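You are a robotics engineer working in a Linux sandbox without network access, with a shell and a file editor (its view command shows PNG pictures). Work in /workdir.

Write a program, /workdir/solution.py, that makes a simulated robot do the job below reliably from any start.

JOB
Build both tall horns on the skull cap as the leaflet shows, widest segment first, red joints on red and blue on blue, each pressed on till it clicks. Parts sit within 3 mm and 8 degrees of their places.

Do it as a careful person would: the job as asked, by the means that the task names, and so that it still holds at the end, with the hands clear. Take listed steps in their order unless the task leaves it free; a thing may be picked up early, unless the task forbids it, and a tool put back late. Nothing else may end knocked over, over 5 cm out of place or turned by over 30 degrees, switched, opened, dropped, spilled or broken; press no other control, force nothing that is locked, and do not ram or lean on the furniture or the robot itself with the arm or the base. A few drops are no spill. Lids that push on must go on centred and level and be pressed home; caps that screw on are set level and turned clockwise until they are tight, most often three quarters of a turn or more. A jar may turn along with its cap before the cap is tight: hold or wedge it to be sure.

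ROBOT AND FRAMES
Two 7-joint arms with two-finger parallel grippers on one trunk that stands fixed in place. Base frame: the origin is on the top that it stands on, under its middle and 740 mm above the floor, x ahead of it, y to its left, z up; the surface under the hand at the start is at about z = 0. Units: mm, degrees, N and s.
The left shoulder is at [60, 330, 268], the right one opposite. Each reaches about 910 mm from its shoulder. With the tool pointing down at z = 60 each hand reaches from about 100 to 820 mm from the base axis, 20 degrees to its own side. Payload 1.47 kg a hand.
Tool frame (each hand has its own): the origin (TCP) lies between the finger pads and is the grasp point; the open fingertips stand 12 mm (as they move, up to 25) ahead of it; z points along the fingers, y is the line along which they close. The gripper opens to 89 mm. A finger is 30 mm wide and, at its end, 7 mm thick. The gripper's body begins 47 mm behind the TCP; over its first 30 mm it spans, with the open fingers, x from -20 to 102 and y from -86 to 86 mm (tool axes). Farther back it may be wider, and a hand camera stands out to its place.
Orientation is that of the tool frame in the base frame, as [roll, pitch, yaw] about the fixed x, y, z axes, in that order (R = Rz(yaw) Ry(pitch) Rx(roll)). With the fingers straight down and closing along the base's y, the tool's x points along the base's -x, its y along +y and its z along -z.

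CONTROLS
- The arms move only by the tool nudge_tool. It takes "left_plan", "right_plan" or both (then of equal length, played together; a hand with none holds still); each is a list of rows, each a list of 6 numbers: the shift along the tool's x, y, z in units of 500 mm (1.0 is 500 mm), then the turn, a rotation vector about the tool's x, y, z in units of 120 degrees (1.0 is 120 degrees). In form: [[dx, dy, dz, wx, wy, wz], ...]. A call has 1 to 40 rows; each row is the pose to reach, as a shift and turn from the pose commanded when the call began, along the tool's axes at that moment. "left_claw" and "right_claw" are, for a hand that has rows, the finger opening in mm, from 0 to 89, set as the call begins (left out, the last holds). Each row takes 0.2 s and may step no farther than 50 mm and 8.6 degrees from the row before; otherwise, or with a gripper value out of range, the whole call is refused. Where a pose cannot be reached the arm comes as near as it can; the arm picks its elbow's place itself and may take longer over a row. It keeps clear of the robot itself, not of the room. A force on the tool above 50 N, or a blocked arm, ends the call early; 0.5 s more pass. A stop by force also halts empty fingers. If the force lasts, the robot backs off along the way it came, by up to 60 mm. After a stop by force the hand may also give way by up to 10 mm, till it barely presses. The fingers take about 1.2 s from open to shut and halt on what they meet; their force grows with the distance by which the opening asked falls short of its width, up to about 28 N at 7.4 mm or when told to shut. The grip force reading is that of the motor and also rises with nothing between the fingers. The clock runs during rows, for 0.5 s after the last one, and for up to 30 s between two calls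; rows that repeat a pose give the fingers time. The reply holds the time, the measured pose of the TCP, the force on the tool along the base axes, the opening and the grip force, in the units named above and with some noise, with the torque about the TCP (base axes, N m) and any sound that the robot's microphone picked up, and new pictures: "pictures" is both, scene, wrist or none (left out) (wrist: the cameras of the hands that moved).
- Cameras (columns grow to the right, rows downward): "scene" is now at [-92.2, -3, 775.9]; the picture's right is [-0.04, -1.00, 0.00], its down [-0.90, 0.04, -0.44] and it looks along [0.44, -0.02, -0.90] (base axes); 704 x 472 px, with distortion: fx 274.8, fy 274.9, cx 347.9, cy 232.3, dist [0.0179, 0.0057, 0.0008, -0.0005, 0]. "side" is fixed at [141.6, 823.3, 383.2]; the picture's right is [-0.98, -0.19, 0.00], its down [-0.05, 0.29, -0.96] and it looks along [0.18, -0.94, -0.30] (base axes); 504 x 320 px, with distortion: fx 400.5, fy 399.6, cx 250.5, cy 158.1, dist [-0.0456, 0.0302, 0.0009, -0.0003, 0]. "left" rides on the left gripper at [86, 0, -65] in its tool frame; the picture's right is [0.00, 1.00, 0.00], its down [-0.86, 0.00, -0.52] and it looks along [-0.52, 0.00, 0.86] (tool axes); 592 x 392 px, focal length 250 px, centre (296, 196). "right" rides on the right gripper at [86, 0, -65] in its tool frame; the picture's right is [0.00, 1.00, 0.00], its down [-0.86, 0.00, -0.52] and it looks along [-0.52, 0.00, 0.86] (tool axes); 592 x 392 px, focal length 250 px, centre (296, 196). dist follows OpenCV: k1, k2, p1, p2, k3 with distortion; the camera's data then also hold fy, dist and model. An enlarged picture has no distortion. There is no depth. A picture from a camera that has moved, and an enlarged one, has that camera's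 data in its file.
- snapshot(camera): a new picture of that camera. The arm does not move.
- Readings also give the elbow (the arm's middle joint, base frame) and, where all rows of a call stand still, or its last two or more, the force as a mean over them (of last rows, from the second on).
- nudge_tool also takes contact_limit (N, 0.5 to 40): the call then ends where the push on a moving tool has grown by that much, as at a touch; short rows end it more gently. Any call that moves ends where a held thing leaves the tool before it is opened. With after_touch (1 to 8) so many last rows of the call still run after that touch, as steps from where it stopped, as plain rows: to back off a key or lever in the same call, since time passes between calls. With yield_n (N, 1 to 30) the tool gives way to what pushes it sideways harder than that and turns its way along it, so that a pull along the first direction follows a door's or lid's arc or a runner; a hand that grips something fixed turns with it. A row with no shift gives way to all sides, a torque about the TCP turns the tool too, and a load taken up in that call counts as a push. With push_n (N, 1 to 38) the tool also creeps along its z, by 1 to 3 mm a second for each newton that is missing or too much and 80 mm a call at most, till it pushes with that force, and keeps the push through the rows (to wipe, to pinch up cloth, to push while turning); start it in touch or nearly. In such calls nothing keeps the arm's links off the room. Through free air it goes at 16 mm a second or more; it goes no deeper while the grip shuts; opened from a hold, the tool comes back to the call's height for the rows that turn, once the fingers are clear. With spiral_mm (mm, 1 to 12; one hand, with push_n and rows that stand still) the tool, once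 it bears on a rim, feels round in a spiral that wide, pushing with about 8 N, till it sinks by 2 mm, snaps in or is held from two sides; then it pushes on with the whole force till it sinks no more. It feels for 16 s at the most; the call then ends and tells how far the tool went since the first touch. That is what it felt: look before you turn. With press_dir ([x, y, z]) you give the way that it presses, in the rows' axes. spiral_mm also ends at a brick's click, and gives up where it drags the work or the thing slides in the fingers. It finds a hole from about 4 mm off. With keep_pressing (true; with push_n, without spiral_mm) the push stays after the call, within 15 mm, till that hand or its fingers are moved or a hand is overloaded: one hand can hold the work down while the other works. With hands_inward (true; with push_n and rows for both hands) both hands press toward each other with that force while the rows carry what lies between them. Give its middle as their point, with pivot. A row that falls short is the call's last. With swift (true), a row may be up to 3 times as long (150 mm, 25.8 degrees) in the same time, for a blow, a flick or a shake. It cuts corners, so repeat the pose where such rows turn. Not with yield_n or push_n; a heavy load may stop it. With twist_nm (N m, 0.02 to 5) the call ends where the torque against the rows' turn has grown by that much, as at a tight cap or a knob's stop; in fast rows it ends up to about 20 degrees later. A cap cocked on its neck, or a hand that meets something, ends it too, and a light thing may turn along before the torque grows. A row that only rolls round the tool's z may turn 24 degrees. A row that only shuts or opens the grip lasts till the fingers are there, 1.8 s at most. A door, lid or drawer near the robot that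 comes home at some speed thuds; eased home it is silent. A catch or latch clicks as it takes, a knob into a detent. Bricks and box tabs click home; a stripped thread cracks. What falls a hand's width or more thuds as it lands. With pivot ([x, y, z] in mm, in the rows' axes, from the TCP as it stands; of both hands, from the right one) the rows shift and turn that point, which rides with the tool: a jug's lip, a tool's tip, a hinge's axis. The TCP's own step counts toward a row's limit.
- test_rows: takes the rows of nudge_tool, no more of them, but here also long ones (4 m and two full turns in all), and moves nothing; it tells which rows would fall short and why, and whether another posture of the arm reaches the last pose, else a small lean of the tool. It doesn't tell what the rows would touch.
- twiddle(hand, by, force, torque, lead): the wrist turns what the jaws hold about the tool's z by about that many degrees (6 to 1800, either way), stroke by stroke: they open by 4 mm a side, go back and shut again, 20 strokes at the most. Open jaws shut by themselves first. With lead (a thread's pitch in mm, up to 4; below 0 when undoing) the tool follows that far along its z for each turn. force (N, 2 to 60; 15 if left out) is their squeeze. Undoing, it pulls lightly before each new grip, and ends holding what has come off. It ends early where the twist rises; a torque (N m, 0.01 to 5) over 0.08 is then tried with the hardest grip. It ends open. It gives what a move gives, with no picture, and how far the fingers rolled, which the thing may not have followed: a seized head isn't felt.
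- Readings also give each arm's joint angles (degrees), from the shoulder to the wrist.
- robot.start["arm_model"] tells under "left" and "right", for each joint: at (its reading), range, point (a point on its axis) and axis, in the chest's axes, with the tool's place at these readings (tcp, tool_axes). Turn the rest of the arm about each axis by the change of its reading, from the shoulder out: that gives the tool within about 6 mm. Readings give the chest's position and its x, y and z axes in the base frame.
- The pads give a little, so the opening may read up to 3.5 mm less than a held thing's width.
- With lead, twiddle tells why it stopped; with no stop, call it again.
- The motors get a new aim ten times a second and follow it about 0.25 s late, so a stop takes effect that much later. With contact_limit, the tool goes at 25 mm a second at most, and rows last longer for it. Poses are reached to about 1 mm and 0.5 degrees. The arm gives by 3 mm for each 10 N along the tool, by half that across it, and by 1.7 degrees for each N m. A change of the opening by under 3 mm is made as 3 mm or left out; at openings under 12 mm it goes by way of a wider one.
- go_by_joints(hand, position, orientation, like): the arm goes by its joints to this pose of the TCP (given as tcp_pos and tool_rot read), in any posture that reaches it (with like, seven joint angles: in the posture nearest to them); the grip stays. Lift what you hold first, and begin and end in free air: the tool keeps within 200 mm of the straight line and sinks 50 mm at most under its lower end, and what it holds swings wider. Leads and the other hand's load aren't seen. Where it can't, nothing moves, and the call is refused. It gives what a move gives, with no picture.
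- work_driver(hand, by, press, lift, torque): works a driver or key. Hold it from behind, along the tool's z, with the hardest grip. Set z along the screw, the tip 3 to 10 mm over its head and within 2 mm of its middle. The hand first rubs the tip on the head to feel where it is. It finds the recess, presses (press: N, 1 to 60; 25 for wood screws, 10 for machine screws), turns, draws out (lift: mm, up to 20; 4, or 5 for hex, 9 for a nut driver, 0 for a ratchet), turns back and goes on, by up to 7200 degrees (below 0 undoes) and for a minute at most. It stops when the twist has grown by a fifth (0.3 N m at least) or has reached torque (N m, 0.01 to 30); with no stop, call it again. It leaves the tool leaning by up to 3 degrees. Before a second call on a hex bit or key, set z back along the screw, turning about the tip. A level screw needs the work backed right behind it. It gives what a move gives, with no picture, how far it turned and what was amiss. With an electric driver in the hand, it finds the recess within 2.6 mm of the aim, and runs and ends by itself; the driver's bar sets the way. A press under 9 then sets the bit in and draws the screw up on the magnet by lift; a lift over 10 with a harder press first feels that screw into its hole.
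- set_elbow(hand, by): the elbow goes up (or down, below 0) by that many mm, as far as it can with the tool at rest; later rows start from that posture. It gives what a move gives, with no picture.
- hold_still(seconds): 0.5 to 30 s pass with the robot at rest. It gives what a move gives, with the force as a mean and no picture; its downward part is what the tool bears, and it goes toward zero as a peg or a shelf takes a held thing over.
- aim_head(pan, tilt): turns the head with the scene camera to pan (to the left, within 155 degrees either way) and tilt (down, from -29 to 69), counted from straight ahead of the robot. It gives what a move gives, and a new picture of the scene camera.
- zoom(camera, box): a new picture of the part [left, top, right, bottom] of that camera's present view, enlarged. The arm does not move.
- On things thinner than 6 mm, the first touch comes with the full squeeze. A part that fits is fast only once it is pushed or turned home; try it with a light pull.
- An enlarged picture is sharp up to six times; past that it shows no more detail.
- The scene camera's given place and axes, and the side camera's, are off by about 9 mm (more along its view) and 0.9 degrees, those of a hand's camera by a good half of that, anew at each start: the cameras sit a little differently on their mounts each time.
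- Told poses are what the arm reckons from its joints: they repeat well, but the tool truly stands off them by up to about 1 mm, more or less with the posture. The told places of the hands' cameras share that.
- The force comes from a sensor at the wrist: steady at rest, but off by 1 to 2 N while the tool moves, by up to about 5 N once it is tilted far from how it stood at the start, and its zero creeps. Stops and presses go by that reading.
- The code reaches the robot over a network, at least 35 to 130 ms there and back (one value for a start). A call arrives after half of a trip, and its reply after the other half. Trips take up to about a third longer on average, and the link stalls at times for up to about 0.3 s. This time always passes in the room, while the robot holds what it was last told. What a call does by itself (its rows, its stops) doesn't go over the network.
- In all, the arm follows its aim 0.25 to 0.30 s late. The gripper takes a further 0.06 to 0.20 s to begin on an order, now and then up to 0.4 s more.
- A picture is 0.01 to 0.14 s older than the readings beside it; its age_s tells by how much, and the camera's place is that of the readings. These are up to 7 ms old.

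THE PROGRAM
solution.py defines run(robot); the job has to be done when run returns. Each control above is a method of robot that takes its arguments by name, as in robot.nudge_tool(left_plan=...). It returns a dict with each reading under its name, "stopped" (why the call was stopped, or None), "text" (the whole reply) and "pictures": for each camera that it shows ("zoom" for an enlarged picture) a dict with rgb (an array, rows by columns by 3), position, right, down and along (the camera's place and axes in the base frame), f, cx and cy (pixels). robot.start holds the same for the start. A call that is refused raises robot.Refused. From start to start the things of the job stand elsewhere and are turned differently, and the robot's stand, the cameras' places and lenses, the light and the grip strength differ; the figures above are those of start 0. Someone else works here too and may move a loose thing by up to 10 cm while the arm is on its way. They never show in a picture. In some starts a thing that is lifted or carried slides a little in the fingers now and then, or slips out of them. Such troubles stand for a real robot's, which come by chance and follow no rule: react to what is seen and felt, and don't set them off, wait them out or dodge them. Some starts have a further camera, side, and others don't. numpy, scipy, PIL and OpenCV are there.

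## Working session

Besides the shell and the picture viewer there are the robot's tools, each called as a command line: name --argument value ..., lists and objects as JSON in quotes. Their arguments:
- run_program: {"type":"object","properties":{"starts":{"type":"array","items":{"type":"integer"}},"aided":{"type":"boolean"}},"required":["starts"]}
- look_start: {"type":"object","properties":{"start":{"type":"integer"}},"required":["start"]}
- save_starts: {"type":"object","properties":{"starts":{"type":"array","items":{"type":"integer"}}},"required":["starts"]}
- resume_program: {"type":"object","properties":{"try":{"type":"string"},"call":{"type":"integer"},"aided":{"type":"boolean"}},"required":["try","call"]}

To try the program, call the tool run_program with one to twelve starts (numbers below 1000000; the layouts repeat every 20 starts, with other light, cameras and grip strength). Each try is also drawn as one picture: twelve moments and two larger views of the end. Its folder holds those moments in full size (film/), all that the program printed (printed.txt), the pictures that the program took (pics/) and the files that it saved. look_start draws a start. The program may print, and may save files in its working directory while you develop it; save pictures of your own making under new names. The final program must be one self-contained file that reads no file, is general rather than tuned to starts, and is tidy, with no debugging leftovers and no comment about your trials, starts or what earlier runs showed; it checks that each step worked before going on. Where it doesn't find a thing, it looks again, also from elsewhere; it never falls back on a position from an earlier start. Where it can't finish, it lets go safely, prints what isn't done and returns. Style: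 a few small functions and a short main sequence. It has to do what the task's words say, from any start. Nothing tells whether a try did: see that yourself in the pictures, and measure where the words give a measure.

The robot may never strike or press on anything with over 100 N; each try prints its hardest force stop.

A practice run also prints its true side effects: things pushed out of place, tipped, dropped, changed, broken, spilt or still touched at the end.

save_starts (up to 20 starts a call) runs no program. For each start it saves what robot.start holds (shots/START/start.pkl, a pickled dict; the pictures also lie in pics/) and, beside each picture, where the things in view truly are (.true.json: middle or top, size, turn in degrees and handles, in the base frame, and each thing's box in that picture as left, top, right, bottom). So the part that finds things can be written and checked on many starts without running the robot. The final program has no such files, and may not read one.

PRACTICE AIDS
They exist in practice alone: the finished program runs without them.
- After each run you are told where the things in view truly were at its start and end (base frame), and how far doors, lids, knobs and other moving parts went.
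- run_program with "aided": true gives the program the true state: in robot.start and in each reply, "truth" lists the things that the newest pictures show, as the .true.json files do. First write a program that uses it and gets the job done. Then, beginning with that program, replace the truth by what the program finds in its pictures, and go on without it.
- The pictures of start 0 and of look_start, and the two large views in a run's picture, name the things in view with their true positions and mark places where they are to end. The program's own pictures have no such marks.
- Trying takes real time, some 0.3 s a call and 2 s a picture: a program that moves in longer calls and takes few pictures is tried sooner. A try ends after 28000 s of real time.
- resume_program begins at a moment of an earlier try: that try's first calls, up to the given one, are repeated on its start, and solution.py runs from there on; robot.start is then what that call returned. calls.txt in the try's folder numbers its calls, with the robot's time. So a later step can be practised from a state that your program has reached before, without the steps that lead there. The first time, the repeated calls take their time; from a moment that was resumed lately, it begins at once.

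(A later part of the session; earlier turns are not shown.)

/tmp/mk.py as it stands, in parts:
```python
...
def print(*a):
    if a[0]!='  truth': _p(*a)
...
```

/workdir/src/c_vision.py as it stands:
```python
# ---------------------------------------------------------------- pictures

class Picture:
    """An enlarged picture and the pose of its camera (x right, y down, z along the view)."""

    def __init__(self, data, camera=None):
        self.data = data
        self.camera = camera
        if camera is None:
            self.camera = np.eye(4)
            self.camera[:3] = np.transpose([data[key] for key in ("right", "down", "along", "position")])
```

run_program --starts '[1,2,3,7,8,14]' --aided true

```text
start 1: the program ran to its end; ended at 110 s after 103 calls; force stops 0; side effects: none; picture: runs/020_start1/film.png
truly, at the start (base frame, mm): red-jointed horn segment middle [365.0, 230.0, 27.0], turned -81.0 degrees; red-jointed horn segment middle [274.0, 281.0, 27.0], turned -62.0 degrees; red-jointed horn segment middle [194.0, 164.0, 27.0], turned -71.0 degrees; red-jointed horn segment middle [363.0, 320.0, 26.0], turned -109.0 degrees; red-jointed horn segment middle [195.0, 254.0, 26.0], turned -104.0 degrees; red-jointed horn segment middle [361.0, 144.0, 26.0], turned -64.0 degrees; red-jointed horn tip middle [283.0, 183.0, 36.0], turned -125.0 degrees; blue-jointed horn segment middle [275.0, -300.0, 27.0], turned -67.0 degrees; blue-jointed horn segment middle [361.0, -161.0, 27.0], turned -69.0 degrees; blue-jointed horn segment middle [361.0, -339.0, 27.0], turned -92.0 degrees; blue-jointed horn segment middle [278.0, -210.0, 26.0], turned -104.0 degrees; blue-jointed horn segment middle [366.0, -255.0,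 26.0], turned -105.0 degrees; blue-jointed horn segment middle [194.0, -274.0, 26.0], turned -107.0 degrees; blue-jointed horn tip middle [200.0, -181.0, 36.0], turned -94.0 degrees; tall horn leaflet middle [544.0, -72.0, 133.0], turned -86.0 degrees; skull cap middle [260.0, -10.0, 37.0], turned -90.0 degrees
truly, at the end (base frame, mm): red-jointed horn segment middle [365.0, 230.0, 27.0], turned -81.0 degrees; red-jointed horn segment middle [274.0, 281.0, 27.0], turned -62.0 degrees; red-jointed horn segment middle [194.0, 164.0, 27.0], turned -71.0 degrees; red-jointed horn segment middle [363.0, 320.0, 26.0], turned -109.0 degrees; red-jointed horn segment middle [195.0, 254.0, 26.0], turned -104.0 degrees; red-jointed horn segment middle [361.0, 144.0, 26.0], turned -64.0 degrees; red-jointed horn tip middle [283.0, 183.0, 36.0], turned -125.0 degrees; blue-jointed horn segment middle [275.0, -300.0, 27.0], turned -67.0 degrees; blue-jointed horn segment middle [361.0, -161.0, 27.0], turned -69.0 degrees; blue-jointed horn segment middle [361.0, -339.0, 27.0], turned -92.0 degrees; blue-jointed horn segment middle [278.0, -210.0, 26.0], turned -104.0 degrees; blue-jointed horn segment middle [366.0, -255.0, 26.0], turned -105.0 degrees; blue-jointed horn segment middle [194.0, -274.0, 26.0], turned -107.0 degrees; blue-jointed horn tip middle [200.0, -181.0, 36.0], turned -94.0 degrees; bath lid middle [296.0, 500.0, 42.0], turned -90.0 degrees
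15
[135, 161, 369, 301]
[326, 161, 560, 301]
109.5

start 2: the program ran to its end; ended at 114 s after 104 calls; force stops 1, the hardest at 109 N; side effects: none; picture: runs/020_start2/film.png
truly, at the start (base frame, mm): red-jointed horn segment middle [365.0, 230.0, 27.0], turned -81.0 degrees; red-jointed horn segment middle [274.0, 281.0, 27.0], turned -62.0 degrees; red-jointed horn segment middle [194.0, 164.0, 27.0], turned -71.0 degrees; red-jointed horn segment middle [363.0, 320.0, 26.0], turned -109.0 degrees; red-jointed horn segment middle [195.0, 254.0, 26.0], turned -104.0 degrees; red-jointed horn segment middle [361.0, 144.0, 26.0], turned -64.0 degrees; red-jointed horn tip middle [283.0, 183.0, 36.0], turned -125.0 degrees; blue-jointed horn segment middle [275.0, -300.0, 27.0], turned -67.0 degrees; blue-jointed horn segment middle [361.0, -161.0, 27.0], turned -69.0 degrees; blue-jointed horn segment middle [361.0, -339.0, 27.0], turned -92.0 degrees; blue-jointed horn segment middle [278.0, -210.0, 26.0], turned -104.0 degrees; blue-jointed horn segment middle [366.0, -255.0, 26.0], turned -105.0 degrees; blue-jointed horn segment middle [194.0, -274.0, 26.0], turned -107.0 degrees; blue-jointed horn tip middle [200.0, -181.0, 36.0], turned -94.0 degrees; tall horn leaflet middle [552.0, -1.0, 133.0], turned -91.0 degrees; skull cap middle [260.0, -10.0, 37.0], turned -90.0 degrees
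truly, at the end (base frame, mm): red-jointed horn segment middle [365.0, 230.0, 27.0], turned -81.0 degrees; red-jointed horn segment middle [274.0, 282.0, 27.0], turned -62.0 degrees; red-jointed horn segment middle [194.0, 164.0, 27.0], turned -71.0 degrees; red-jointed horn segment middle [363.0, 320.0, 26.0], turned -109.0 degrees; red-jointed horn segment middle [195.0, 254.0, 26.0], turned -104.0 degrees; red-jointed horn segment middle [361.0, 144.0, 26.0], turned -64.0 degrees; red-jointed horn tip middle [283.0, 183.0, 36.0], turned -125.0 degrees; blue-jointed horn segment middle [275.0, -300.0, 27.0], turned -67.0 degrees; blue-jointed horn segment middle [361.0, -161.0, 27.0], turned -69.0 degrees; blue-jointed horn segment middle [361.0, -339.0, 27.0], turned -92.0 degrees; blue-jointed horn segment middle [278.0, -210.0, 26.0], turned -104.0 degrees; blue-jointed horn segment middle [366.0, -255.0, 26.0], turned -105.0 degrees; blue-jointed horn segment middle [194.0, -274.0, 26.0], turned -107.0 degrees; blue-jointed horn tip middle [200.0, -181.0, 36.0], turned -94.0 degrees; bath lid middle [296.0, 500.0, 42.0], turned -90.0 degrees
15
[161, 170, 366, 292]
[329, 170, 533, 292]
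113.5

start 3: the program ran to its end; ended at 113 s after 103 calls; force stops 0; side effects: none; picture: runs/020_start3/film.png
truly, at the start (base frame, mm): red-jointed horn segment middle [365.0, 230.0, 27.0], turned -81.0 degrees; red-jointed horn segment middle [274.0, 281.0, 27.0], turned -62.0 degrees; red-jointed horn segment middle [194.0, 164.0, 27.0], turned -71.0 degrees; red-jointed horn segment middle [363.0, 320.0, 26.0], turned -109.0 degrees; red-jointed horn segment middle [195.0, 254.0, 26.0], turned -104.0 degrees; red-jointed horn segment middle [361.0, 144.0, 26.0], turned -64.0 degrees; red-jointed horn tip middle [283.0, 183.0, 36.0], turned -125.0 degrees; blue-jointed horn segment middle [275.0, -300.0, 27.0], turned -67.0 degrees; blue-jointed horn segment middle [361.0, -161.0, 27.0], turned -69.0 degrees; blue-jointed horn segment middle [361.0, -339.0, 27.0], turned -92.0 degrees; blue-jointed horn segment middle [278.0, -210.0, 26.0], turned -104.0 degrees; blue-jointed horn segment middle [366.0, -255.0, 26.0], turned -105.0 degrees; blue-jointed horn segment middle [194.0, -274.0, 26.0], turned -107.0 degrees; blue-jointed horn tip middle [200.0, -181.0, 36.0], turned -94.0 degrees; tall horn leaflet middle [535.0, -26.0, 133.0], turned -87.0 degrees; skull cap middle [260.0, -10.0, 37.0], turned -90.0 degrees
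truly, at the end (base frame, mm): red-jointed horn segment middle [365.0, 230.0, 27.0], turned -81.0 degrees; red-jointed horn segment middle [274.0, 281.0, 27.0], turned -62.0 degrees; red-jointed horn segment middle [194.0, 164.0, 27.0], turned -71.0 degrees; red-jointed horn segment middle [363.0, 320.0, 26.0], turned -109.0 degrees; red-jointed horn segment middle [195.0, 254.0, 26.0], turned -104.0 degrees; red-jointed horn segment middle [361.0, 144.0, 26.0], turned -64.0 degrees; red-jointed horn tip middle [283.0, 183.0, 36.0], turned -125.0 degrees; blue-jointed horn segment middle [275.0, -300.0, 27.0], turned -67.0 degrees; blue-jointed horn segment middle [361.0, -161.0, 27.0], turned -69.0 degrees; blue-jointed horn segment middle [361.0, -339.0, 27.0], turned -92.0 degrees; blue-jointed horn segment middle [278.0, -210.0, 26.0], turned -104.0 degrees; blue-jointed horn segment middle [366.0, -255.0, 26.0], turned -105.0 degrees; blue-jointed horn segment middle [194.0, -274.0, 26.0], turned -107.0 degrees; blue-jointed horn tip middle [200.0, -181.0, 36.0], turned -94.0 degrees; bath lid middle [296.0, 500.0, 42.0], turned -90.0 degrees
15
[101, 150, 372, 312]
[323, 150, 594, 313]
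112.6

start 7: the program ran to its end; ended at 115 s after 103 calls; force stops 0; side effects: none; picture: runs/020_start7/film.png
truly, at the start (base frame, mm): red-jointed horn segment middle [415.0, 130.0, 27.0], turned -81.0 degrees; red-jointed horn segment middle [324.0, 181.0, 27.0], turned -62.0 degrees; red-jointed horn segment middle [244.0, 64.0, 27.0], turned -71.0 degrees; red-jointed horn segment middle [413.0, 219.0, 26.0], turned -109.0 degrees; red-jointed horn segment middle [245.0, 154.0, 26.0], turned -104.0 degrees; red-jointed horn segment middle [411.0, 44.0, 26.0], turned -64.0 degrees; red-jointed horn tip middle [333.0, 83.0, 36.0], turned -125.0 degrees; blue-jointed horn segment middle [325.0, -400.0, 27.0], turned -68.0 degrees; blue-jointed horn segment middle [411.0, -261.0, 27.0], turned -69.0 degrees; blue-jointed horn segment middle [411.0, -439.0, 27.0], turned -92.0 degrees; blue-jointed horn segment middle [328.0, -310.0, 26.0], turned -104.0 degrees; blue-jointed horn segment middle [416.0, -355.0, 26.0], turned -106.0 degrees; blue-jointed horn segment middle [243.0, -374.0, 26.0], turned -107.0 degrees; blue-jointed horn tip middle [250.0, -281.0, 36.0], turned -94.0 degrees; skull cap middle [310.0, -110.0, 37.0], turned -90.0 degrees; tall horn leaflet middle [606.0, -103.0, 133.0], turned -93.0 degrees
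truly, at the end (base frame, mm): red-jointed horn segment middle [415.0, 130.0, 27.0], turned -81.0 degrees; red-jointed horn segment middle [324.0, 181.0, 27.0], turned -62.0 degrees; red-jointed horn segment middle [244.0, 64.0, 27.0], turned -71.0 degrees; red-jointed horn segment middle [413.0, 219.0, 26.0], turned -109.0 degrees; red-jointed horn segment middle [245.0, 154.0, 26.0], turned -104.0 degrees; red-jointed horn segment middle [411.0, 44.0, 26.0], turned -64.0 degrees; red-jointed horn tip middle [333.0, 83.0, 36.0], turned -125.0 degrees; blue-jointed horn segment middle [325.0, -400.0, 27.0], turned -68.0 degrees; blue-jointed horn segment middle [411.0, -261.0, 27.0], turned -69.0 degrees; blue-jointed horn segment middle [411.0, -439.0, 27.0], turned -92.0 degrees; blue-jointed horn segment middle [328.0, -310.0, 26.0], turned -104.0 degrees; blue-jointed horn segment middle [416.0, -355.0, 26.0], turned -106.0 degrees; blue-jointed horn segment middle [243.0, -374.0, 26.0], turned -107.0 degrees; blue-jointed horn tip middle [250.0, -281.0, 36.0], turned -94.0 degrees; bath lid middle [346.0, 400.0, 42.0], turned -90.0 degrees; white pellet cup middle [235.0, 410.0, 39.0], turned -90.0 degrees
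15
[120, 157, 370, 306]
[325, 157, 575, 306]
115.0

start 8: the program ran to its end; ended at 103 s after 101 calls; force stops 0; side effects: none; picture: runs/020_start8/film.png
truly, at the start (base frame, mm): red-jointed horn segment middle [415.0, 180.0, 27.0], turned -81.0 degrees; red-jointed horn segment middle [324.0, 231.0, 27.0], turned -62.0 degrees; red-jointed horn segment middle [244.0, 114.0, 27.0], turned -71.0 degrees; red-jointed horn segment middle [413.0, 270.0, 26.0], turned -109.0 degrees; red-jointed horn segment middle [245.0, 204.0, 26.0], turned -104.0 degrees; red-jointed horn segment middle [411.0, 94.0, 26.0], turned -64.0 degrees; red-jointed horn tip middle [333.0, 133.0, 36.0], turned -125.0 degrees; blue-jointed horn segment middle [325.0, -350.0, 27.0], turned -67.0 degrees; blue-jointed horn segment middle [411.0, -211.0, 27.0], turned -69.0 degrees; blue-jointed horn segment middle [411.0, -389.0, 27.0], turned -92.0 degrees; blue-jointed horn segment middle [328.0, -260.0, 26.0], turned -104.0 degrees; blue-jointed horn segment middle [416.0, -305.0, 26.0], turned -105.0 degrees; blue-jointed horn segment middle [244.0, -324.0, 26.0], turned -107.0 degrees; blue-jointed horn tip middle [250.0, -231.0, 36.0], turned -94.0 degrees; tall horn leaflet middle [592.0, 15.0, 133.0], turned -91.0 degrees; skull cap middle [310.0, -60.0, 37.0], turned -90.0 degrees
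truly, at the end (base frame, mm): red-jointed horn segment middle [415.0, 180.0, 27.0], turned -81.0 degrees; red-jointed horn segment middle [324.0, 231.0, 27.0], turned -62.0 degrees; red-jointed horn segment middle [244.0, 114.0, 27.0], turned -71.0 degrees; red-jointed horn segment middle [413.0, 270.0, 26.0], turned -109.0 degrees; red-jointed horn segment middle [245.0, 204.0, 26.0], turned -104.0 degrees; red-jointed horn segment middle [411.0, 94.0, 26.0], turned -64.0 degrees; red-jointed horn tip middle [333.0, 133.0, 36.0], turned -125.0 degrees; blue-jointed horn segment middle [325.0, -350.0, 27.0], turned -67.0 degrees; blue-jointed horn segment middle [411.0, -211.0, 27.0], turned -69.0 degrees; blue-jointed horn segment middle [411.0, -389.0, 27.0], turned -92.0 degrees; blue-jointed horn segment middle [328.0, -260.0, 26.0], turned -104.0 degrees; blue-jointed horn segment middle [416.0, -305.0, 26.0], turned -105.0 degrees; blue-jointed horn segment middle [244.0, -324.0, 26.0], turned -107.0 degrees; blue-jointed horn tip middle [250.0, -231.0, 36.0], turned -94.0 degrees; bath lid middle [346.0, 450.0, 42.0], turned -90.0 degrees; white pellet cup middle [235.0, 460.0, 39.0], turned -90.0 degrees
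15
[132, 161, 369, 302]
[326, 161, 563, 303]
103.3

start 14: the program ran to its end; ended at 111 s after 103 calls; force stops 0; side effects: none; picture: runs/020_start14/film.png
truly, at the start (base frame, mm): red-jointed horn segment middle [365.0, 230.0, 27.0], turned -81.0 degrees; red-jointed horn segment middle [274.0, 281.0, 27.0], turned -62.0 degrees; red-jointed horn segment middle [194.0, 164.0, 27.0], turned -71.0 degrees; red-jointed horn segment middle [363.0, 320.0, 26.0], turned -109.0 degrees; red-jointed horn segment middle [195.0, 254.0, 26.0], turned -104.0 degrees; red-jointed horn segment middle [361.0, 144.0, 26.0], turned -64.0 degrees; red-jointed horn tip middle [283.0, 183.0, 36.0], turned -125.0 degrees; blue-jointed horn segment middle [275.0, -300.0, 27.0], turned -67.0 degrees; blue-jointed horn segment middle [361.0, -161.0, 27.0], turned -69.0 degrees; blue-jointed horn segment middle [361.0, -339.0, 27.0], turned -92.0 degrees; blue-jointed horn segment middle [278.0, -210.0, 26.0], turned -104.0 degrees; blue-jointed horn segment middle [366.0, -255.0, 26.0], turned -105.0 degrees; blue-jointed horn segment middle [194.0, -274.0, 26.0], turned -107.0 degrees; blue-jointed horn tip middle [200.0, -181.0, 36.0], turned -94.0 degrees; tall horn leaflet middle [552.0, -79.0, 133.0], turned -88.0 degrees; skull cap middle [260.0, -10.0, 37.0], turned -90.0 degrees
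truly, at the end (base frame, mm): red-jointed horn segment middle [365.0, 230.0, 27.0], turned -81.0 degrees; red-jointed horn segment middle [274.0, 281.0, 27.0], turned -62.0 degrees; red-jointed horn segment middle [194.0, 164.0, 27.0], turned -71.0 degrees; red-jointed horn segment middle [363.0, 320.0, 26.0], turned -109.0 degrees; red-jointed horn segment middle [195.0, 254.0, 26.0], turned -104.0 degrees; red-jointed horn segment middle [361.0, 144.0, 26.0], turned -64.0 degrees; red-jointed horn tip middle [283.0, 183.0, 36.0], turned -125.0 degrees; blue-jointed horn segment middle [275.0, -300.0, 27.0], turned -67.0 degrees; blue-jointed horn segment middle [361.0, -161.0, 27.0], turned -69.0 degrees; blue-jointed horn segment middle [361.0, -339.0, 27.0], turned -92.0 degrees; blue-jointed horn segment middle [278.0, -210.0, 26.0], turned -104.0 degrees; blue-jointed horn segment middle [366.0, -255.0, 26.0], turned -105.0 degrees; blue-jointed horn segment middle [194.0, -274.0, 26.0], turned -107.0 degrees; blue-jointed horn tip middle [200.0, -181.0, 36.0], turned -94.0 degrees; bath lid middle [296.0, 500.0, 42.0], turned -90.0 degrees
15
[171, 173, 365, 289]
[330, 173, 524, 289]
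111.3
```

```bash
cd /workdir; grep -n -i -B3 -A2 "stop" runs/020_start2/calls.txt | cut -c1-330 | head -40; head -c 600 runs/020_start2/calls.txt
```

```text
1 1.9 s go_by_joints
2 4.6 s go_by_joints
3 7.2 s go_by_joints
4 9.5 s go_by_joints
5 10.7 s aim_head
6 10.8 s zoom
7 10.8 s zoom
8 16.2 s go_by_joints
9 17.6 s nudge_tool
10 17.6 s zoom
11 17.7 s zoom
12 19.1 s go_by_joints
13 20.5 s nudge_tool
14 20.6 s zoom
15 20.6 s zoom
16 22.3 s go_by_joints
17 23.7 s nudge_tool
18 23.8 s zoom
19 23.8 s zoom
20 25.2 s go_by_joints
21 26.6 s nudge_tool
22 26.7 s zoom
23 26.7 s zoom
24 28.4 s go_by_joints
25 29.8 s nudge_tool
26 29.8 s zoom
27 29.9 s zoom
28 31.2 s go_by_joints
29 32.6 s nudge_tool
30 32.7 s zoom
31 32.7 s zoom
32 34.5 s go_by_joints
33 35
```

View /workdir/runs/020_start2/film.png

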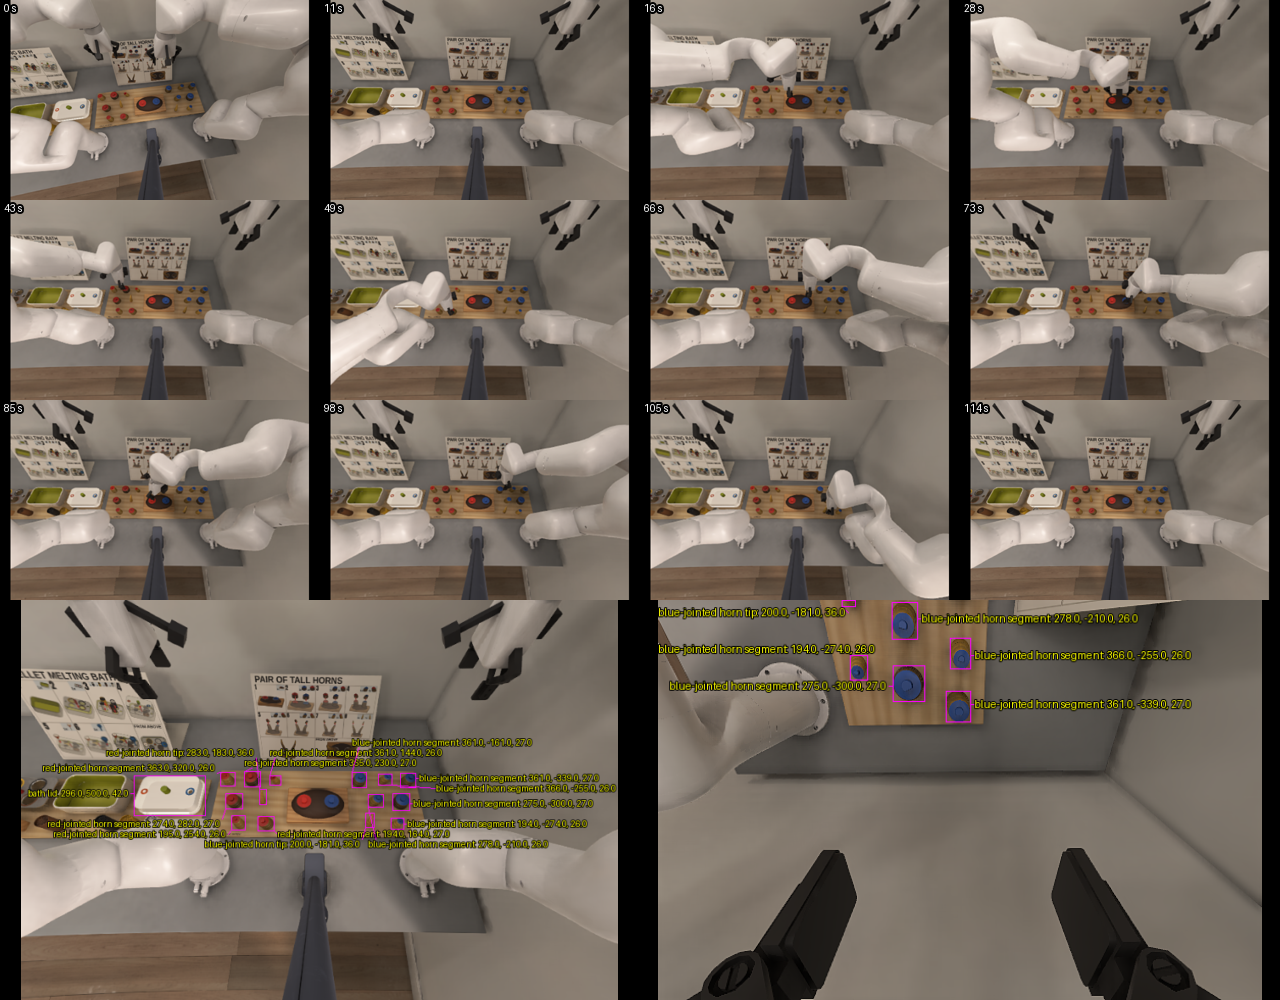

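```bash
cd /workdir && cat > dev/log.py <<'E'


import pickle, time, json
class Logged:
    def __init__(s, robot):
        s.robot=robot; s.start=robot.start; s.Refused=robot.Refused; s.n=0; s.f=open('log.txt','w'); s.last=robot.start; s.truth=robot.start.get('truth')
    def __getattr__(s,name):
        def call(**a):
            s.n+=1; side=a.get('hand') or ('left' if 'left_plan' in a else 'right')
            args={k:(np.round(np.array(v[-1])*[500,500,500,120,120,120],1).tolist()+[len(v)] if k.endswith('plan') else np.round(v,1).tolist() if isinstance(v,list) else v) for k,v in a.items()}
            try: r=getattr(s.robot,name)(**a)
            except s.Refused as e:
                s.n-=1; print('REFUSED',name,args,e,file=s.f,flush=True); raise
            if r.get('truth'): s.truth=r['truth']
            if name=='zoom': print(s.n,name,args,file=s.f,flush=True); return r
            s.last=r
            extra=[l for l in r['text'].split('\n') if not l.startswith(('left_','right_','clock','chest','head','left joints','right joints'))]
            print(s.n,name,args,'->',r['clock'],r[side+'_tcp_pos'],r[side+'_tool_rot'],'F',r[side+'_wrist_force'],'M',r[side+'_moment'],'w',r[side+'_width'],'q',np.round(r[side+'_joint angles']).astype(int).tolist(),extra,file=s.f,flush=True)
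            return r
        return call
_run=run
def run(robot): _run(Logged(robot))
E
cat src/a_head.py src/b_arm.py src/c_vision.py dev/t1.py dev/log.py > solution.py
```

```text
(no output)
```

run_program --starts '[2]' --aided true

```text
start 2: the program ran to its end; ended at 113 s after 104 calls; force stops 1, the hardest at 73 N; side effects: none; picture: runs/021_start2/film.png
truly, at the start (base frame, mm): red-jointed horn segment middle [365.0, 230.0, 27.0], turned -81.0 degrees; red-jointed horn segment middle [274.0, 281.0, 27.0], turned -62.0 degrees; red-jointed horn segment middle [194.0, 164.0, 27.0], turned -71.0 degrees; red-jointed horn segment middle [363.0, 320.0, 26.0], turned -109.0 degrees; red-jointed horn segment middle [195.0, 254.0, 26.0], turned -104.0 degrees; red-jointed horn segment middle [361.0, 144.0, 26.0], turned -64.0 degrees; red-jointed horn tip middle [283.0, 183.0, 36.0], turned -125.0 degrees; blue-jointed horn segment middle [275.0, -300.0, 27.0], turned -67.0 degrees; blue-jointed horn segment middle [361.0, -161.0, 27.0], turned -69.0 degrees; blue-jointed horn segment middle [361.0, -339.0, 27.0], turned -92.0 degrees; blue-jointed horn segment middle [278.0, -210.0, 26.0], turned -104.0 degrees; blue-jointed horn segment middle [366.0, -255.0, 26.0], turned -105.0 degrees; blue-jointed horn segment middle [194.0, -274.0, 26.0], turned -107.0 degrees; blue-jointed horn tip middle [200.0, -181.0, 36.0], turned -94.0 degrees; tall horn leaflet middle [552.0, -1.0, 133.0], turned -91.0 degrees; skull cap middle [260.0, -10.0, 37.0], turned -90.0 degrees
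truly, at the end (base frame, mm): red-jointed horn segment middle [365.0, 230.0, 27.0], turned -81.0 degrees; red-jointed horn segment middle [274.0, 282.0, 27.0], turned -62.0 degrees; red-jointed horn segment middle [194.0, 164.0, 27.0], turned -71.0 degrees; red-jointed horn segment middle [363.0, 320.0, 26.0], turned -109.0 degrees; red-jointed horn segment middle [195.0, 255.0, 26.0], turned -104.0 degrees; red-jointed horn segment middle [361.0, 144.0, 26.0], turned -64.0 degrees; red-jointed horn tip middle [283.0, 183.0, 36.0], turned -125.0 degrees; blue-jointed horn segment middle [275.0, -300.0, 27.0], turned -67.0 degrees; blue-jointed horn segment middle [361.0, -161.0, 27.0], turned -69.0 degrees; blue-jointed horn segment middle [361.0, -338.0, 27.0], turned -92.0 degrees; blue-jointed horn segment middle [278.0, -210.0, 26.0], turned -104.0 degrees; blue-jointed horn segment middle [366.0, -255.0, 26.0], turned -105.0 degrees; blue-jointed horn segment middle [194.0, -274.0, 26.0], turned -107.0 degrees; blue-jointed horn tip middle [200.0, -181.0, 36.0], turned -94.0 degrees; bath lid middle [296.0, 500.0, 42.0], turned -90.0 degrees
15
[161, 170, 366, 292]
[329, 170, 533, 292]
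112.7
```

```bash
cd /workdir && grep -v zoom runs/021_start2/log.txt | grep go_by | cut -c1-420
```

```text
1 go_by_joints {'hand': 'right', 'position': [82.6, -202.3, 173.3], 'like': [33.0, 25.2, 33.3, 133.6, 2.9, 114.9, -104.0], 'orientation': [-89.4, -28.7, 150.9]} -> 2.0 [82.0, -203.0, 173.0] [-89.3, -28.6, 151.0] F [0.1, 0.1, 0.1] M [0.05, -0.11, -0.03] w 88.8 q [33, 25, 33, 134, 3, 115, -104] []
2 go_by_joints {'hand': 'right', 'position': [358.8, -330.0, 437.0], 'like': [0.0, -30.0, 0.0, 110.0, 0.0, 100.0, -90.0], 'orientation': [180.0, 0.0, 90.0]} -> 4.7 [359.8, -328.6, 435.9] [180.0, 0.1, 90.2] F [-0.3, -0.2, -0.2] M [0.03, -0.04, 0.0] w 88.8 q [0, -30, 0, 110, 0, 100, -90] []
3 go_by_joints {'hand': 'left', 'position': [291.3, 64.0, 122.0], 'like': [74.9, 50.2, 7.0, 104.0, -50.5, 123.7, -134.2], 'orientation': [76.6, -27.2, 154.1]} -> 7.5 [305.2, 57.0, 149.3] [81.9, -23.4, 153.8] F [-0.3, 0.0, -0.1] M [-0.04, 0.04, 0.04] w 86.5 q [74, 45, 6, 103, -50, 123, -135] ['stops so far: 1, the hardest at 73 N', 'stopped (left hand): the force on the tool passed its limit at 73 N (the readings are 
4 go_by_joints {'hand': 'left', 'position': [358.8, 330.0, 437.0], 'like': [0.0, -30.0, 0.0, 110.0, 0.0, 100.0, -90.0], 'orientation': [180.0, 0.0, -90.0]} -> 9.8 [358.3, 329.9, 437.3] [-179.9, 0.1, -90.0] F [-0.1, 0.1, 0.2] M [0.0, -0.03, -0.01] w 80.9 q [-1, -30, 1, 110, 0, 100, -90] ['stops so far: 1, the hardest at 73 N']
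8 go_by_joints {'hand': 'left', 'position': [260.0, 38.7, 212.4], 'like': [51.0, -21.7, 4.2, 141.0, 1.8, 60.6, 144.0], 'orientation': [180.0, -0.0, 90.0]} -> 16.4 [260.2, 38.8, 212.3] [-180.0, 0.0, 89.9] F [0.3, -0.1, -0.1] M [0.03, 0.04, -0.01] w 80.9 q [47, -22, 8, 141, 3, 61, 143] ['stops so far: 1, the hardest at 73 N']
12 go_by_joints {'hand': 'left', 'position': [260.0, -33.6, 141.1], 'like': [70.8, 9.8, -5.5, 118.4, -7.8, 70.3, 159.0], 'orientation': [180.0, -20.0, 90.0]} -> 19.3 [260.1, -34.0, 140.9] [-179.9, -20.3, 89.8] F [-0.1, -0.4, 0.0] M [0.04, 0.01, -0.01] w 88.8 q [69, 10, -3, 118, -8, 71, 159] ['stops so far: 1, the hardest at 73 N']
16 go_by_joints {'hand': 'left', 'position': [260.0, 27.2, 136.1], 'like': [74.5, -23.6, -23.9, 161.0, 7.2, 25.2, 135.0], 'orientation': [180.0, 20.0, 90.0]} -> 22.5 [259.7, 27.4, 135.7] [180.0, 20.1, 90.0] F [0.0, -0.1, 0.0] M [0.02, -0.01, 0.01] w 88.8 q [72, -23, -21, 161, 10, 25, 133] ['stops so far: 1, the hardest at 73 N']
20 go_by_joints {'hand': 'left', 'position': [265.1, -4.9, 144.0], 'like': [68.9, -8.0, -10.3, 140.4, -1.9, 47.4, 105.0], 'orientation': [180.0, 0.0, 45.0]} -> 25.4 [265.6, -4.7, 144.2] [180.0, -0.1, 44.7] F [-0.1, 0.0, 0.1] M [0.0, -0.03, -0.01] w 88.8 q [67, -8, -8, 140, -2, 48, 104] ['stops so far: 1, the hardest at 73 N']
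24 go_by_joints {'hand': 'left', 'position': [262.1, -10.0, 135.4], 'like': [65.4, -6.4, -6.1, 140.5, -0.9, 45.9, 60.0], 'orientation': [180.0, 0.0, 0.0]} -> 28.6 [262.1, -10.0, 134.8] [180.0, -0.1, -0.3] F [0.2, -0.1, -0.2] M [0.02, 0.03, 0.0] w 88.8 q [69, -6, -10, 141, -2, 46, 60] ['stops so far: 1, the hardest at 73 N']
28 go_by_joints {'hand': 'left', 'position': [277.6, -46.3, 154.7], 'like': [92.7, 13.8, -30.4, 113.1, -2.5, 72.8, 63.0], 'orientation': [-160.0, 0.0, 0.0]} -> 31.4 [277.4, -45.9, 154.4] [-159.9, 0.2, -0.1] F [-0.1, -0.1, -0.3] M [0.02, 0.0, -0.01] w 88.8 q [89, 13, -27, 113, -3, 73, 64] ['stops so far: 1, the hardest at 73 N']
32 go_by_joints {'hand': 'left', 'position': [265.1, -15.1, 144.0], 'like': [65.7, -6.2, -6.4, 138.7, -0.9, 47.5, 15.0], 'orientation': [180.0, 0.0, -45.0]} -> 34.7 [265.0, -15.2, 144.2] [-179.8, -0.1, -45.2] F [0.2, 0.1, -0.1] M [0.0, 0.02, 0.0] w 88.8 q [65, -6, -5, 139, -1, 48, 15] ['stops so far: 1, the hardest at 73 N']
36 go_by_joints {'hand': 'left', 'position': [260.0, -17.2, 144.0], 'like': [59.5, -6.3, 0.5, 138.8, 0.1, 47.5, -30.0], 'orientation': [180.0, 0.0, -90.0]} -> 37.9 [260.4, -17.2, 144.1] [179.9, 0.2, -90.0] F [0.1, -0.3, 0.1] M [0.04, 0.02, 0.0] w 88.8 q [59, -6, 1, 138, 0, 48, -30] ['stops so far: 1, the hardest at 73 N']
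40 go_by_joints {'hand': 'left', 'position': [365.0, 230.0, 117.0], 'like': [17.7, -18.8, 0.4, 156.0, 0.2, 42.8, 117.0], 'orientation': [-180.0, 0.0, 99.0]} -> 43.0 [364.7, 230.0, 116.5] [-179.9, -0.1, 99.0] F [0.0, -0.4, 0.0] M [0.07, 0.0, 0.0] w 88.8 q [17, -19, 1, 156, 1, 43, 117] ['stops so far: 1, the hardest at 73 N']
43 go_by_joints {'hand': 'left', 'position': [274.0, 282.0, 117.0], 'like': [14.3, -46.7, -2.0, 173.5, -1.8, 53.2, 132.0], 'orientation': [180.0, 0.0, 118.0]} -> 45.9 [273.8, 281.5, 117.0] [-179.9, 0.1, 118.0] F [0.2, 0.0, 0.0] M [0.0, 0.02, -0.01] w 88.8 q [14, -47, -1, 174, -1, 53, 131] ['stops so far: 1, the hardest at 73 N']
46 go_by_joints {'hand': 'left', 'position': [194.0, 164.0, 117.0], 'like': [24.9, -54.2, 31.4, 173.2, 29.2, 60.1, 138.0], 'orientation': [180.0, 0.0, 109.0]} -> 48.8 [194.0, 163.8, 116.9] [179.7, -0.1, 109.0] F [-0.1, 0.1, 0.2] M [-0.02, -0.01, 0.0] w 88.8 q [24, -54, 32, 173, 30, 60, 138] ['stops so far: 1, the hardest at 73 N']
49 go_by_joints {'hand': 'left', 'position': [283.0, 183.0, 117.0], 'like': [32.8, -31.8, 0.7, 165.6, 0.5, 46.3, 123.0], 'orientation': [-180.0, 0.0, 90.0]} -> 51.6 [283.0, 182.8, 117.5] [-179.6, 0.3, 89.9] F [0.2, -0.2, 0.1] M [0.02, 0.02, 0.0] w 88.8 q [32, -32, 1, 165, 2, 46, 122] ['stops so far: 1, the hardest at 73 N']
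52 go_by_joints {'hand': 'left', 'position': [283.0, 183.0, 117.0], 'like': [32.8, -31.8, 0.7, 165.6, 0.5, 46.3, 33.0], 'orientation': [180.0, 0.0, -0.0]} -> 55.6 [283.0, 182.8, 117.2] [179.9, -0.2, -0.1] F [0.1, -0.2, 0.2] M [0.02, 0.01, 0.0] w 88.8 q [34, -32, 0, 166, 0, 46, 34] ['stops so far: 1, the hardest at 73 N']
55 go_by_joints {'hand': 'left', 'position': [358.8, 330.0, 437.0], 'like': [0.0, -30.0, 0.0, 110.0, 0.0, 100.0, -90.0], 'orientation': [180.0, 0.0, -90.0]} -> 60.3 [358.9, 330.2, 437.0] [-179.9, -0.1, -90.0] F [0.1, -0.2, -0.1] M [0.03, 0.01, 0.0] w 88.8 q [-1, -30, 1, 110, 0, 100, -90] ['stops so far: 1, the hardest at 73 N']
56 go_by_joints {'hand': 'right', 'position': [260.0, -58.7, 212.4], 'like': [18.6, -29.6, 31.5, 143.2, 16.7, 63.6, 129.0], 'orientation': [-180.0, 0.0, -90.0]} -> 66.1 [260.3, -58.7, 212.7] [-179.9, -0.1, -89.7] F [0.2, -0.3, 0.1] M [0.05, 0.03, 0.0] w 88.8 q [17, -30, 33, 143, 17, 64, 128] ['stops so far: 1, the hardest at 73 N']
60 go_by_joints {'hand': 'right', 'position': [260.0, 13.6, 141.1], 'like': [35.7, 7.6, 29.6, 122.3, -12.6, 70.0, 162.0], 'orientation': [-180.0, -20.0, -90.0]} -> 69.2 [260.6, 14.1, 141.1] [-179.9, -20.0, -90.0] F [-0.3, -0.3, 0.1] M [0.04, -0.02, 0.0] w 88.8 q [37, 8, 28, 122, -13, 70, 162] ['stops so far: 1, the hardest at 73 N']
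64 go_by_joints {'hand': 'right', 'position': [260.0, -47.2, 136.1], 'like': [23.0, -27.8, 29.1, 160.7, 46.1, 36.8, 105.0], 'orientation': [180.0, 20.0, -90.0]} -> 72.6 [260.3, -47.2, 136.5] [179.9, 20.0, -89.9] F [0.0, -0.3, -0.1] M [0.06, 0.0, 0.0] w 88.8 q [23, -28, 29, 160, 46, 37, 105] ['stops so far: 1, the hardest at 73 N']
68 go_by_joints {'hand': 'right', 'position': [265.1, -15.1, 144.0], 'like': [57.3, -11.1, -0.4, 143.7, -0.1, 47.4, 102.0], 'orientation': [180.0, 0.0, -45.0]} -> 75.8 [265.9, -15.5, 143.9] [179.8, 0.1, -44.9] F [0.4, 0.0, 0.0] M [0.01, 0.06, -0.01] w 88.8 q [55, -11, 2, 144, 1, 48, 101] ['stops so far: 1, the hardest at 73 N']
72 go_by_joints {'hand': 'right', 'position': [262.1, -10.0, 135.4], 'like': [53.7, -9.6, 4.1, 143.8, 0.9, 45.8, 57.0], 'orientation': [180.0, 0.0, 0.0]} -> 79.0 [262.1, -10.0, 135.7] [180.0, 0.1, -0.1] F [0.1, -0.4, 0.2] M [0.06, 0.01, -0.01] w 88.8 q [53, -10, 5, 144, 1, 46, 57] ['stops so far: 1, the hardest at 73 N']
76 go_by_joints {'hand': 'right', 'position': [277.6, -46.3, 154.7], 'like': [19.4, -27.8, 28.5, 157.2, 43.1, 40.6, 15.0], 'orientation': [-160.0, 0.0, 0.0]} -> 82.1 [277.7, -46.2, 154.7] [-159.9, -0.2, 0.0] F [-0.2, 0.0, 0.0] M [0.01, -0.03, -0.01] w 88.8 q [20, -28, 28, 157, 43, 40, 15] ['stops so far: 1, the hardest at 73 N']
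80 go_by_joints {'hand': 'right', 'position': [265.1, -4.9, 144.0], 'like': [53.4, -9.4, 4.3, 142.0, 1.0, 47.4, 12.0], 'orientation': [180.0, 0.0, 45.0]} -> 85.3 [265.2, -5.2, 144.3] [179.9, -0.2, 44.8] F [0.0, -0.4, -0.1] M [0.06, 0.0, 0.0] w 88.8 q [54, -10, 4, 142, 1, 47, 12] ['stops so far: 1, the hardest at 73 N']
84 go_by_joints {'hand': 'right', 'position': [260.0, -2.8, 144.0], 'like': [66.7, -9.7, -8.1, 142.2, -1.8, 47.4, -30.0], 'orientation': [-180.0, 0.0, 90.0]} -> 88.4 [259.8, -3.0, 143.8] [179.8, 0.1, 90.2] F [0.2, -0.4, 0.4] M [0.06, 0.04, 0.0] w 88.8 q [63, -10, -4, 142, -1, 47, -30] ['stops so far: 1, the hardest at 73 N']
88 go_by_joints {'hand': 'right', 'position': [243.8, -89.3, 158.5], 'like': [19.7, -32.0, 37.3, 153.1, 12.5, 56.4, 30.4], 'orientation': [172.0, -3.3, 14.9]} -> 92.5 [244.1, -89.3, 158.2] [171.9, -3.3, 14.8] F [0.0, -0.5, 0.2] M [0.08, 0.02, 0.0] w 88.8 q [19, -32, 38, 153, 13, 56, 30] ['stops so far: 1, the hardest at 73 N']
89 go_by_joints {'hand': 'right', 'position': [275.0, -300.0, 117.0], 'like': [-6.4, -49.0, 17.5, 173.5, 16.0, 55.2, 63.0], 'orientation': [180.0, 0.0, -67.0]} -> 94.0 [274.5, -299.9, 116.8] [179.9, 0.1, -67.3] F [-0.2, 0.0, 0.0] M [0.01, -0.04, -0.01] w 88.8 q [-7, -49, 18, 174, 16, 55, 63] ['stops so far: 1, the hardest at 73 N']
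92 go_by_joints {'hand': 'right', 'position': [361.0, -161.0, 117.0], 'like': [10.6, -14.5, 19.1, 151.4, 7.0, 42.5, 93.0], 'orientation': [180.0, 0.0, -69.0]} -> 97.1 [361.4, -160.7, 117.0] [179.9, 0.1, -69.1] F [0.0, -0.4, -0.2] M [0.06, 0.0, 0.0] w 88.8 q [10, -14, 20, 151, 7, 43, 93] ['stops so far: 1, the hardest at 73 N']
95 go_by_joints {'hand': 'right', 'position': [361.0, -338.0, 117.0], 'like': [-9.0, -23.5, 8.0, 159.5, 4.6, 43.8, 87.0], 'orientation': [180.0, 0.0, -92.0]} -> 100.5 [361.9, -336.9, 117.0] [-179.9, 0.0, -91.9] F [0.2, -0.4, -0.1] M [0.06, 0.03, -0.01] w 88.8 q [-9, -23, 8, 160, 5, 44, 87] ['stops so far: 1, the hardest at 73 N']
98 go_by_joints {'hand': 'right', 'position': [200.0, -181.0, 117.0], 'like': [10.1, -64.3, 42.9, 173.2, 40.9, 69.4, 105.0], 'orientation': [180.0, -0.0, -90.0]} -> 104.4 [200.5, -181.0, 117.4] [180.0, 0.1, -90.0] F [0.6, -0.4, 0.1] M [0.05, 0.08, 0.0] w 88.8 q [11, -64, 42, 173, 40, 69, 106] ['stops so far: 1, the hardest at 73 N']
101 go_by_joints {'hand': 'right', 'position': [200.0, -181.0, 117.0], 'like': [10.1, -64.3, 42.9, 173.2, 40.9, 69.4, 15.0], 'orientation': [180.0, 0.0, 0.0]} -> 108.4 [199.8, -180.6, 116.8] [179.8, -0.1, 0.0] F [-0.1, -0.2, -0.1] M [0.03, -0.02, 0.0] w 88.8 q [10, -64, 43, 173, 41, 69, 15] ['stops so far: 1, the hardest at 73 N']
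104 go_by_joints {'hand': 'right', 'position': [358.8, -330.0, 437.0], 'like': [0.0, -30.0, 0.0, 110.0, 0.0, 100.0, -90.0], 'orientation': [180.0, 0.0, 90.0]} -> 112.7 [358.6, -331.1, 437.6] [180.0, -0.1, 89.9] F [-0.2, -0.3, 0.0] M [0.05, -0.03, 0.0] w 88.8 q [0, -30, 0, 110, 0, 100, -90] ['stops so far: 1, the hardest at 73 N']
```

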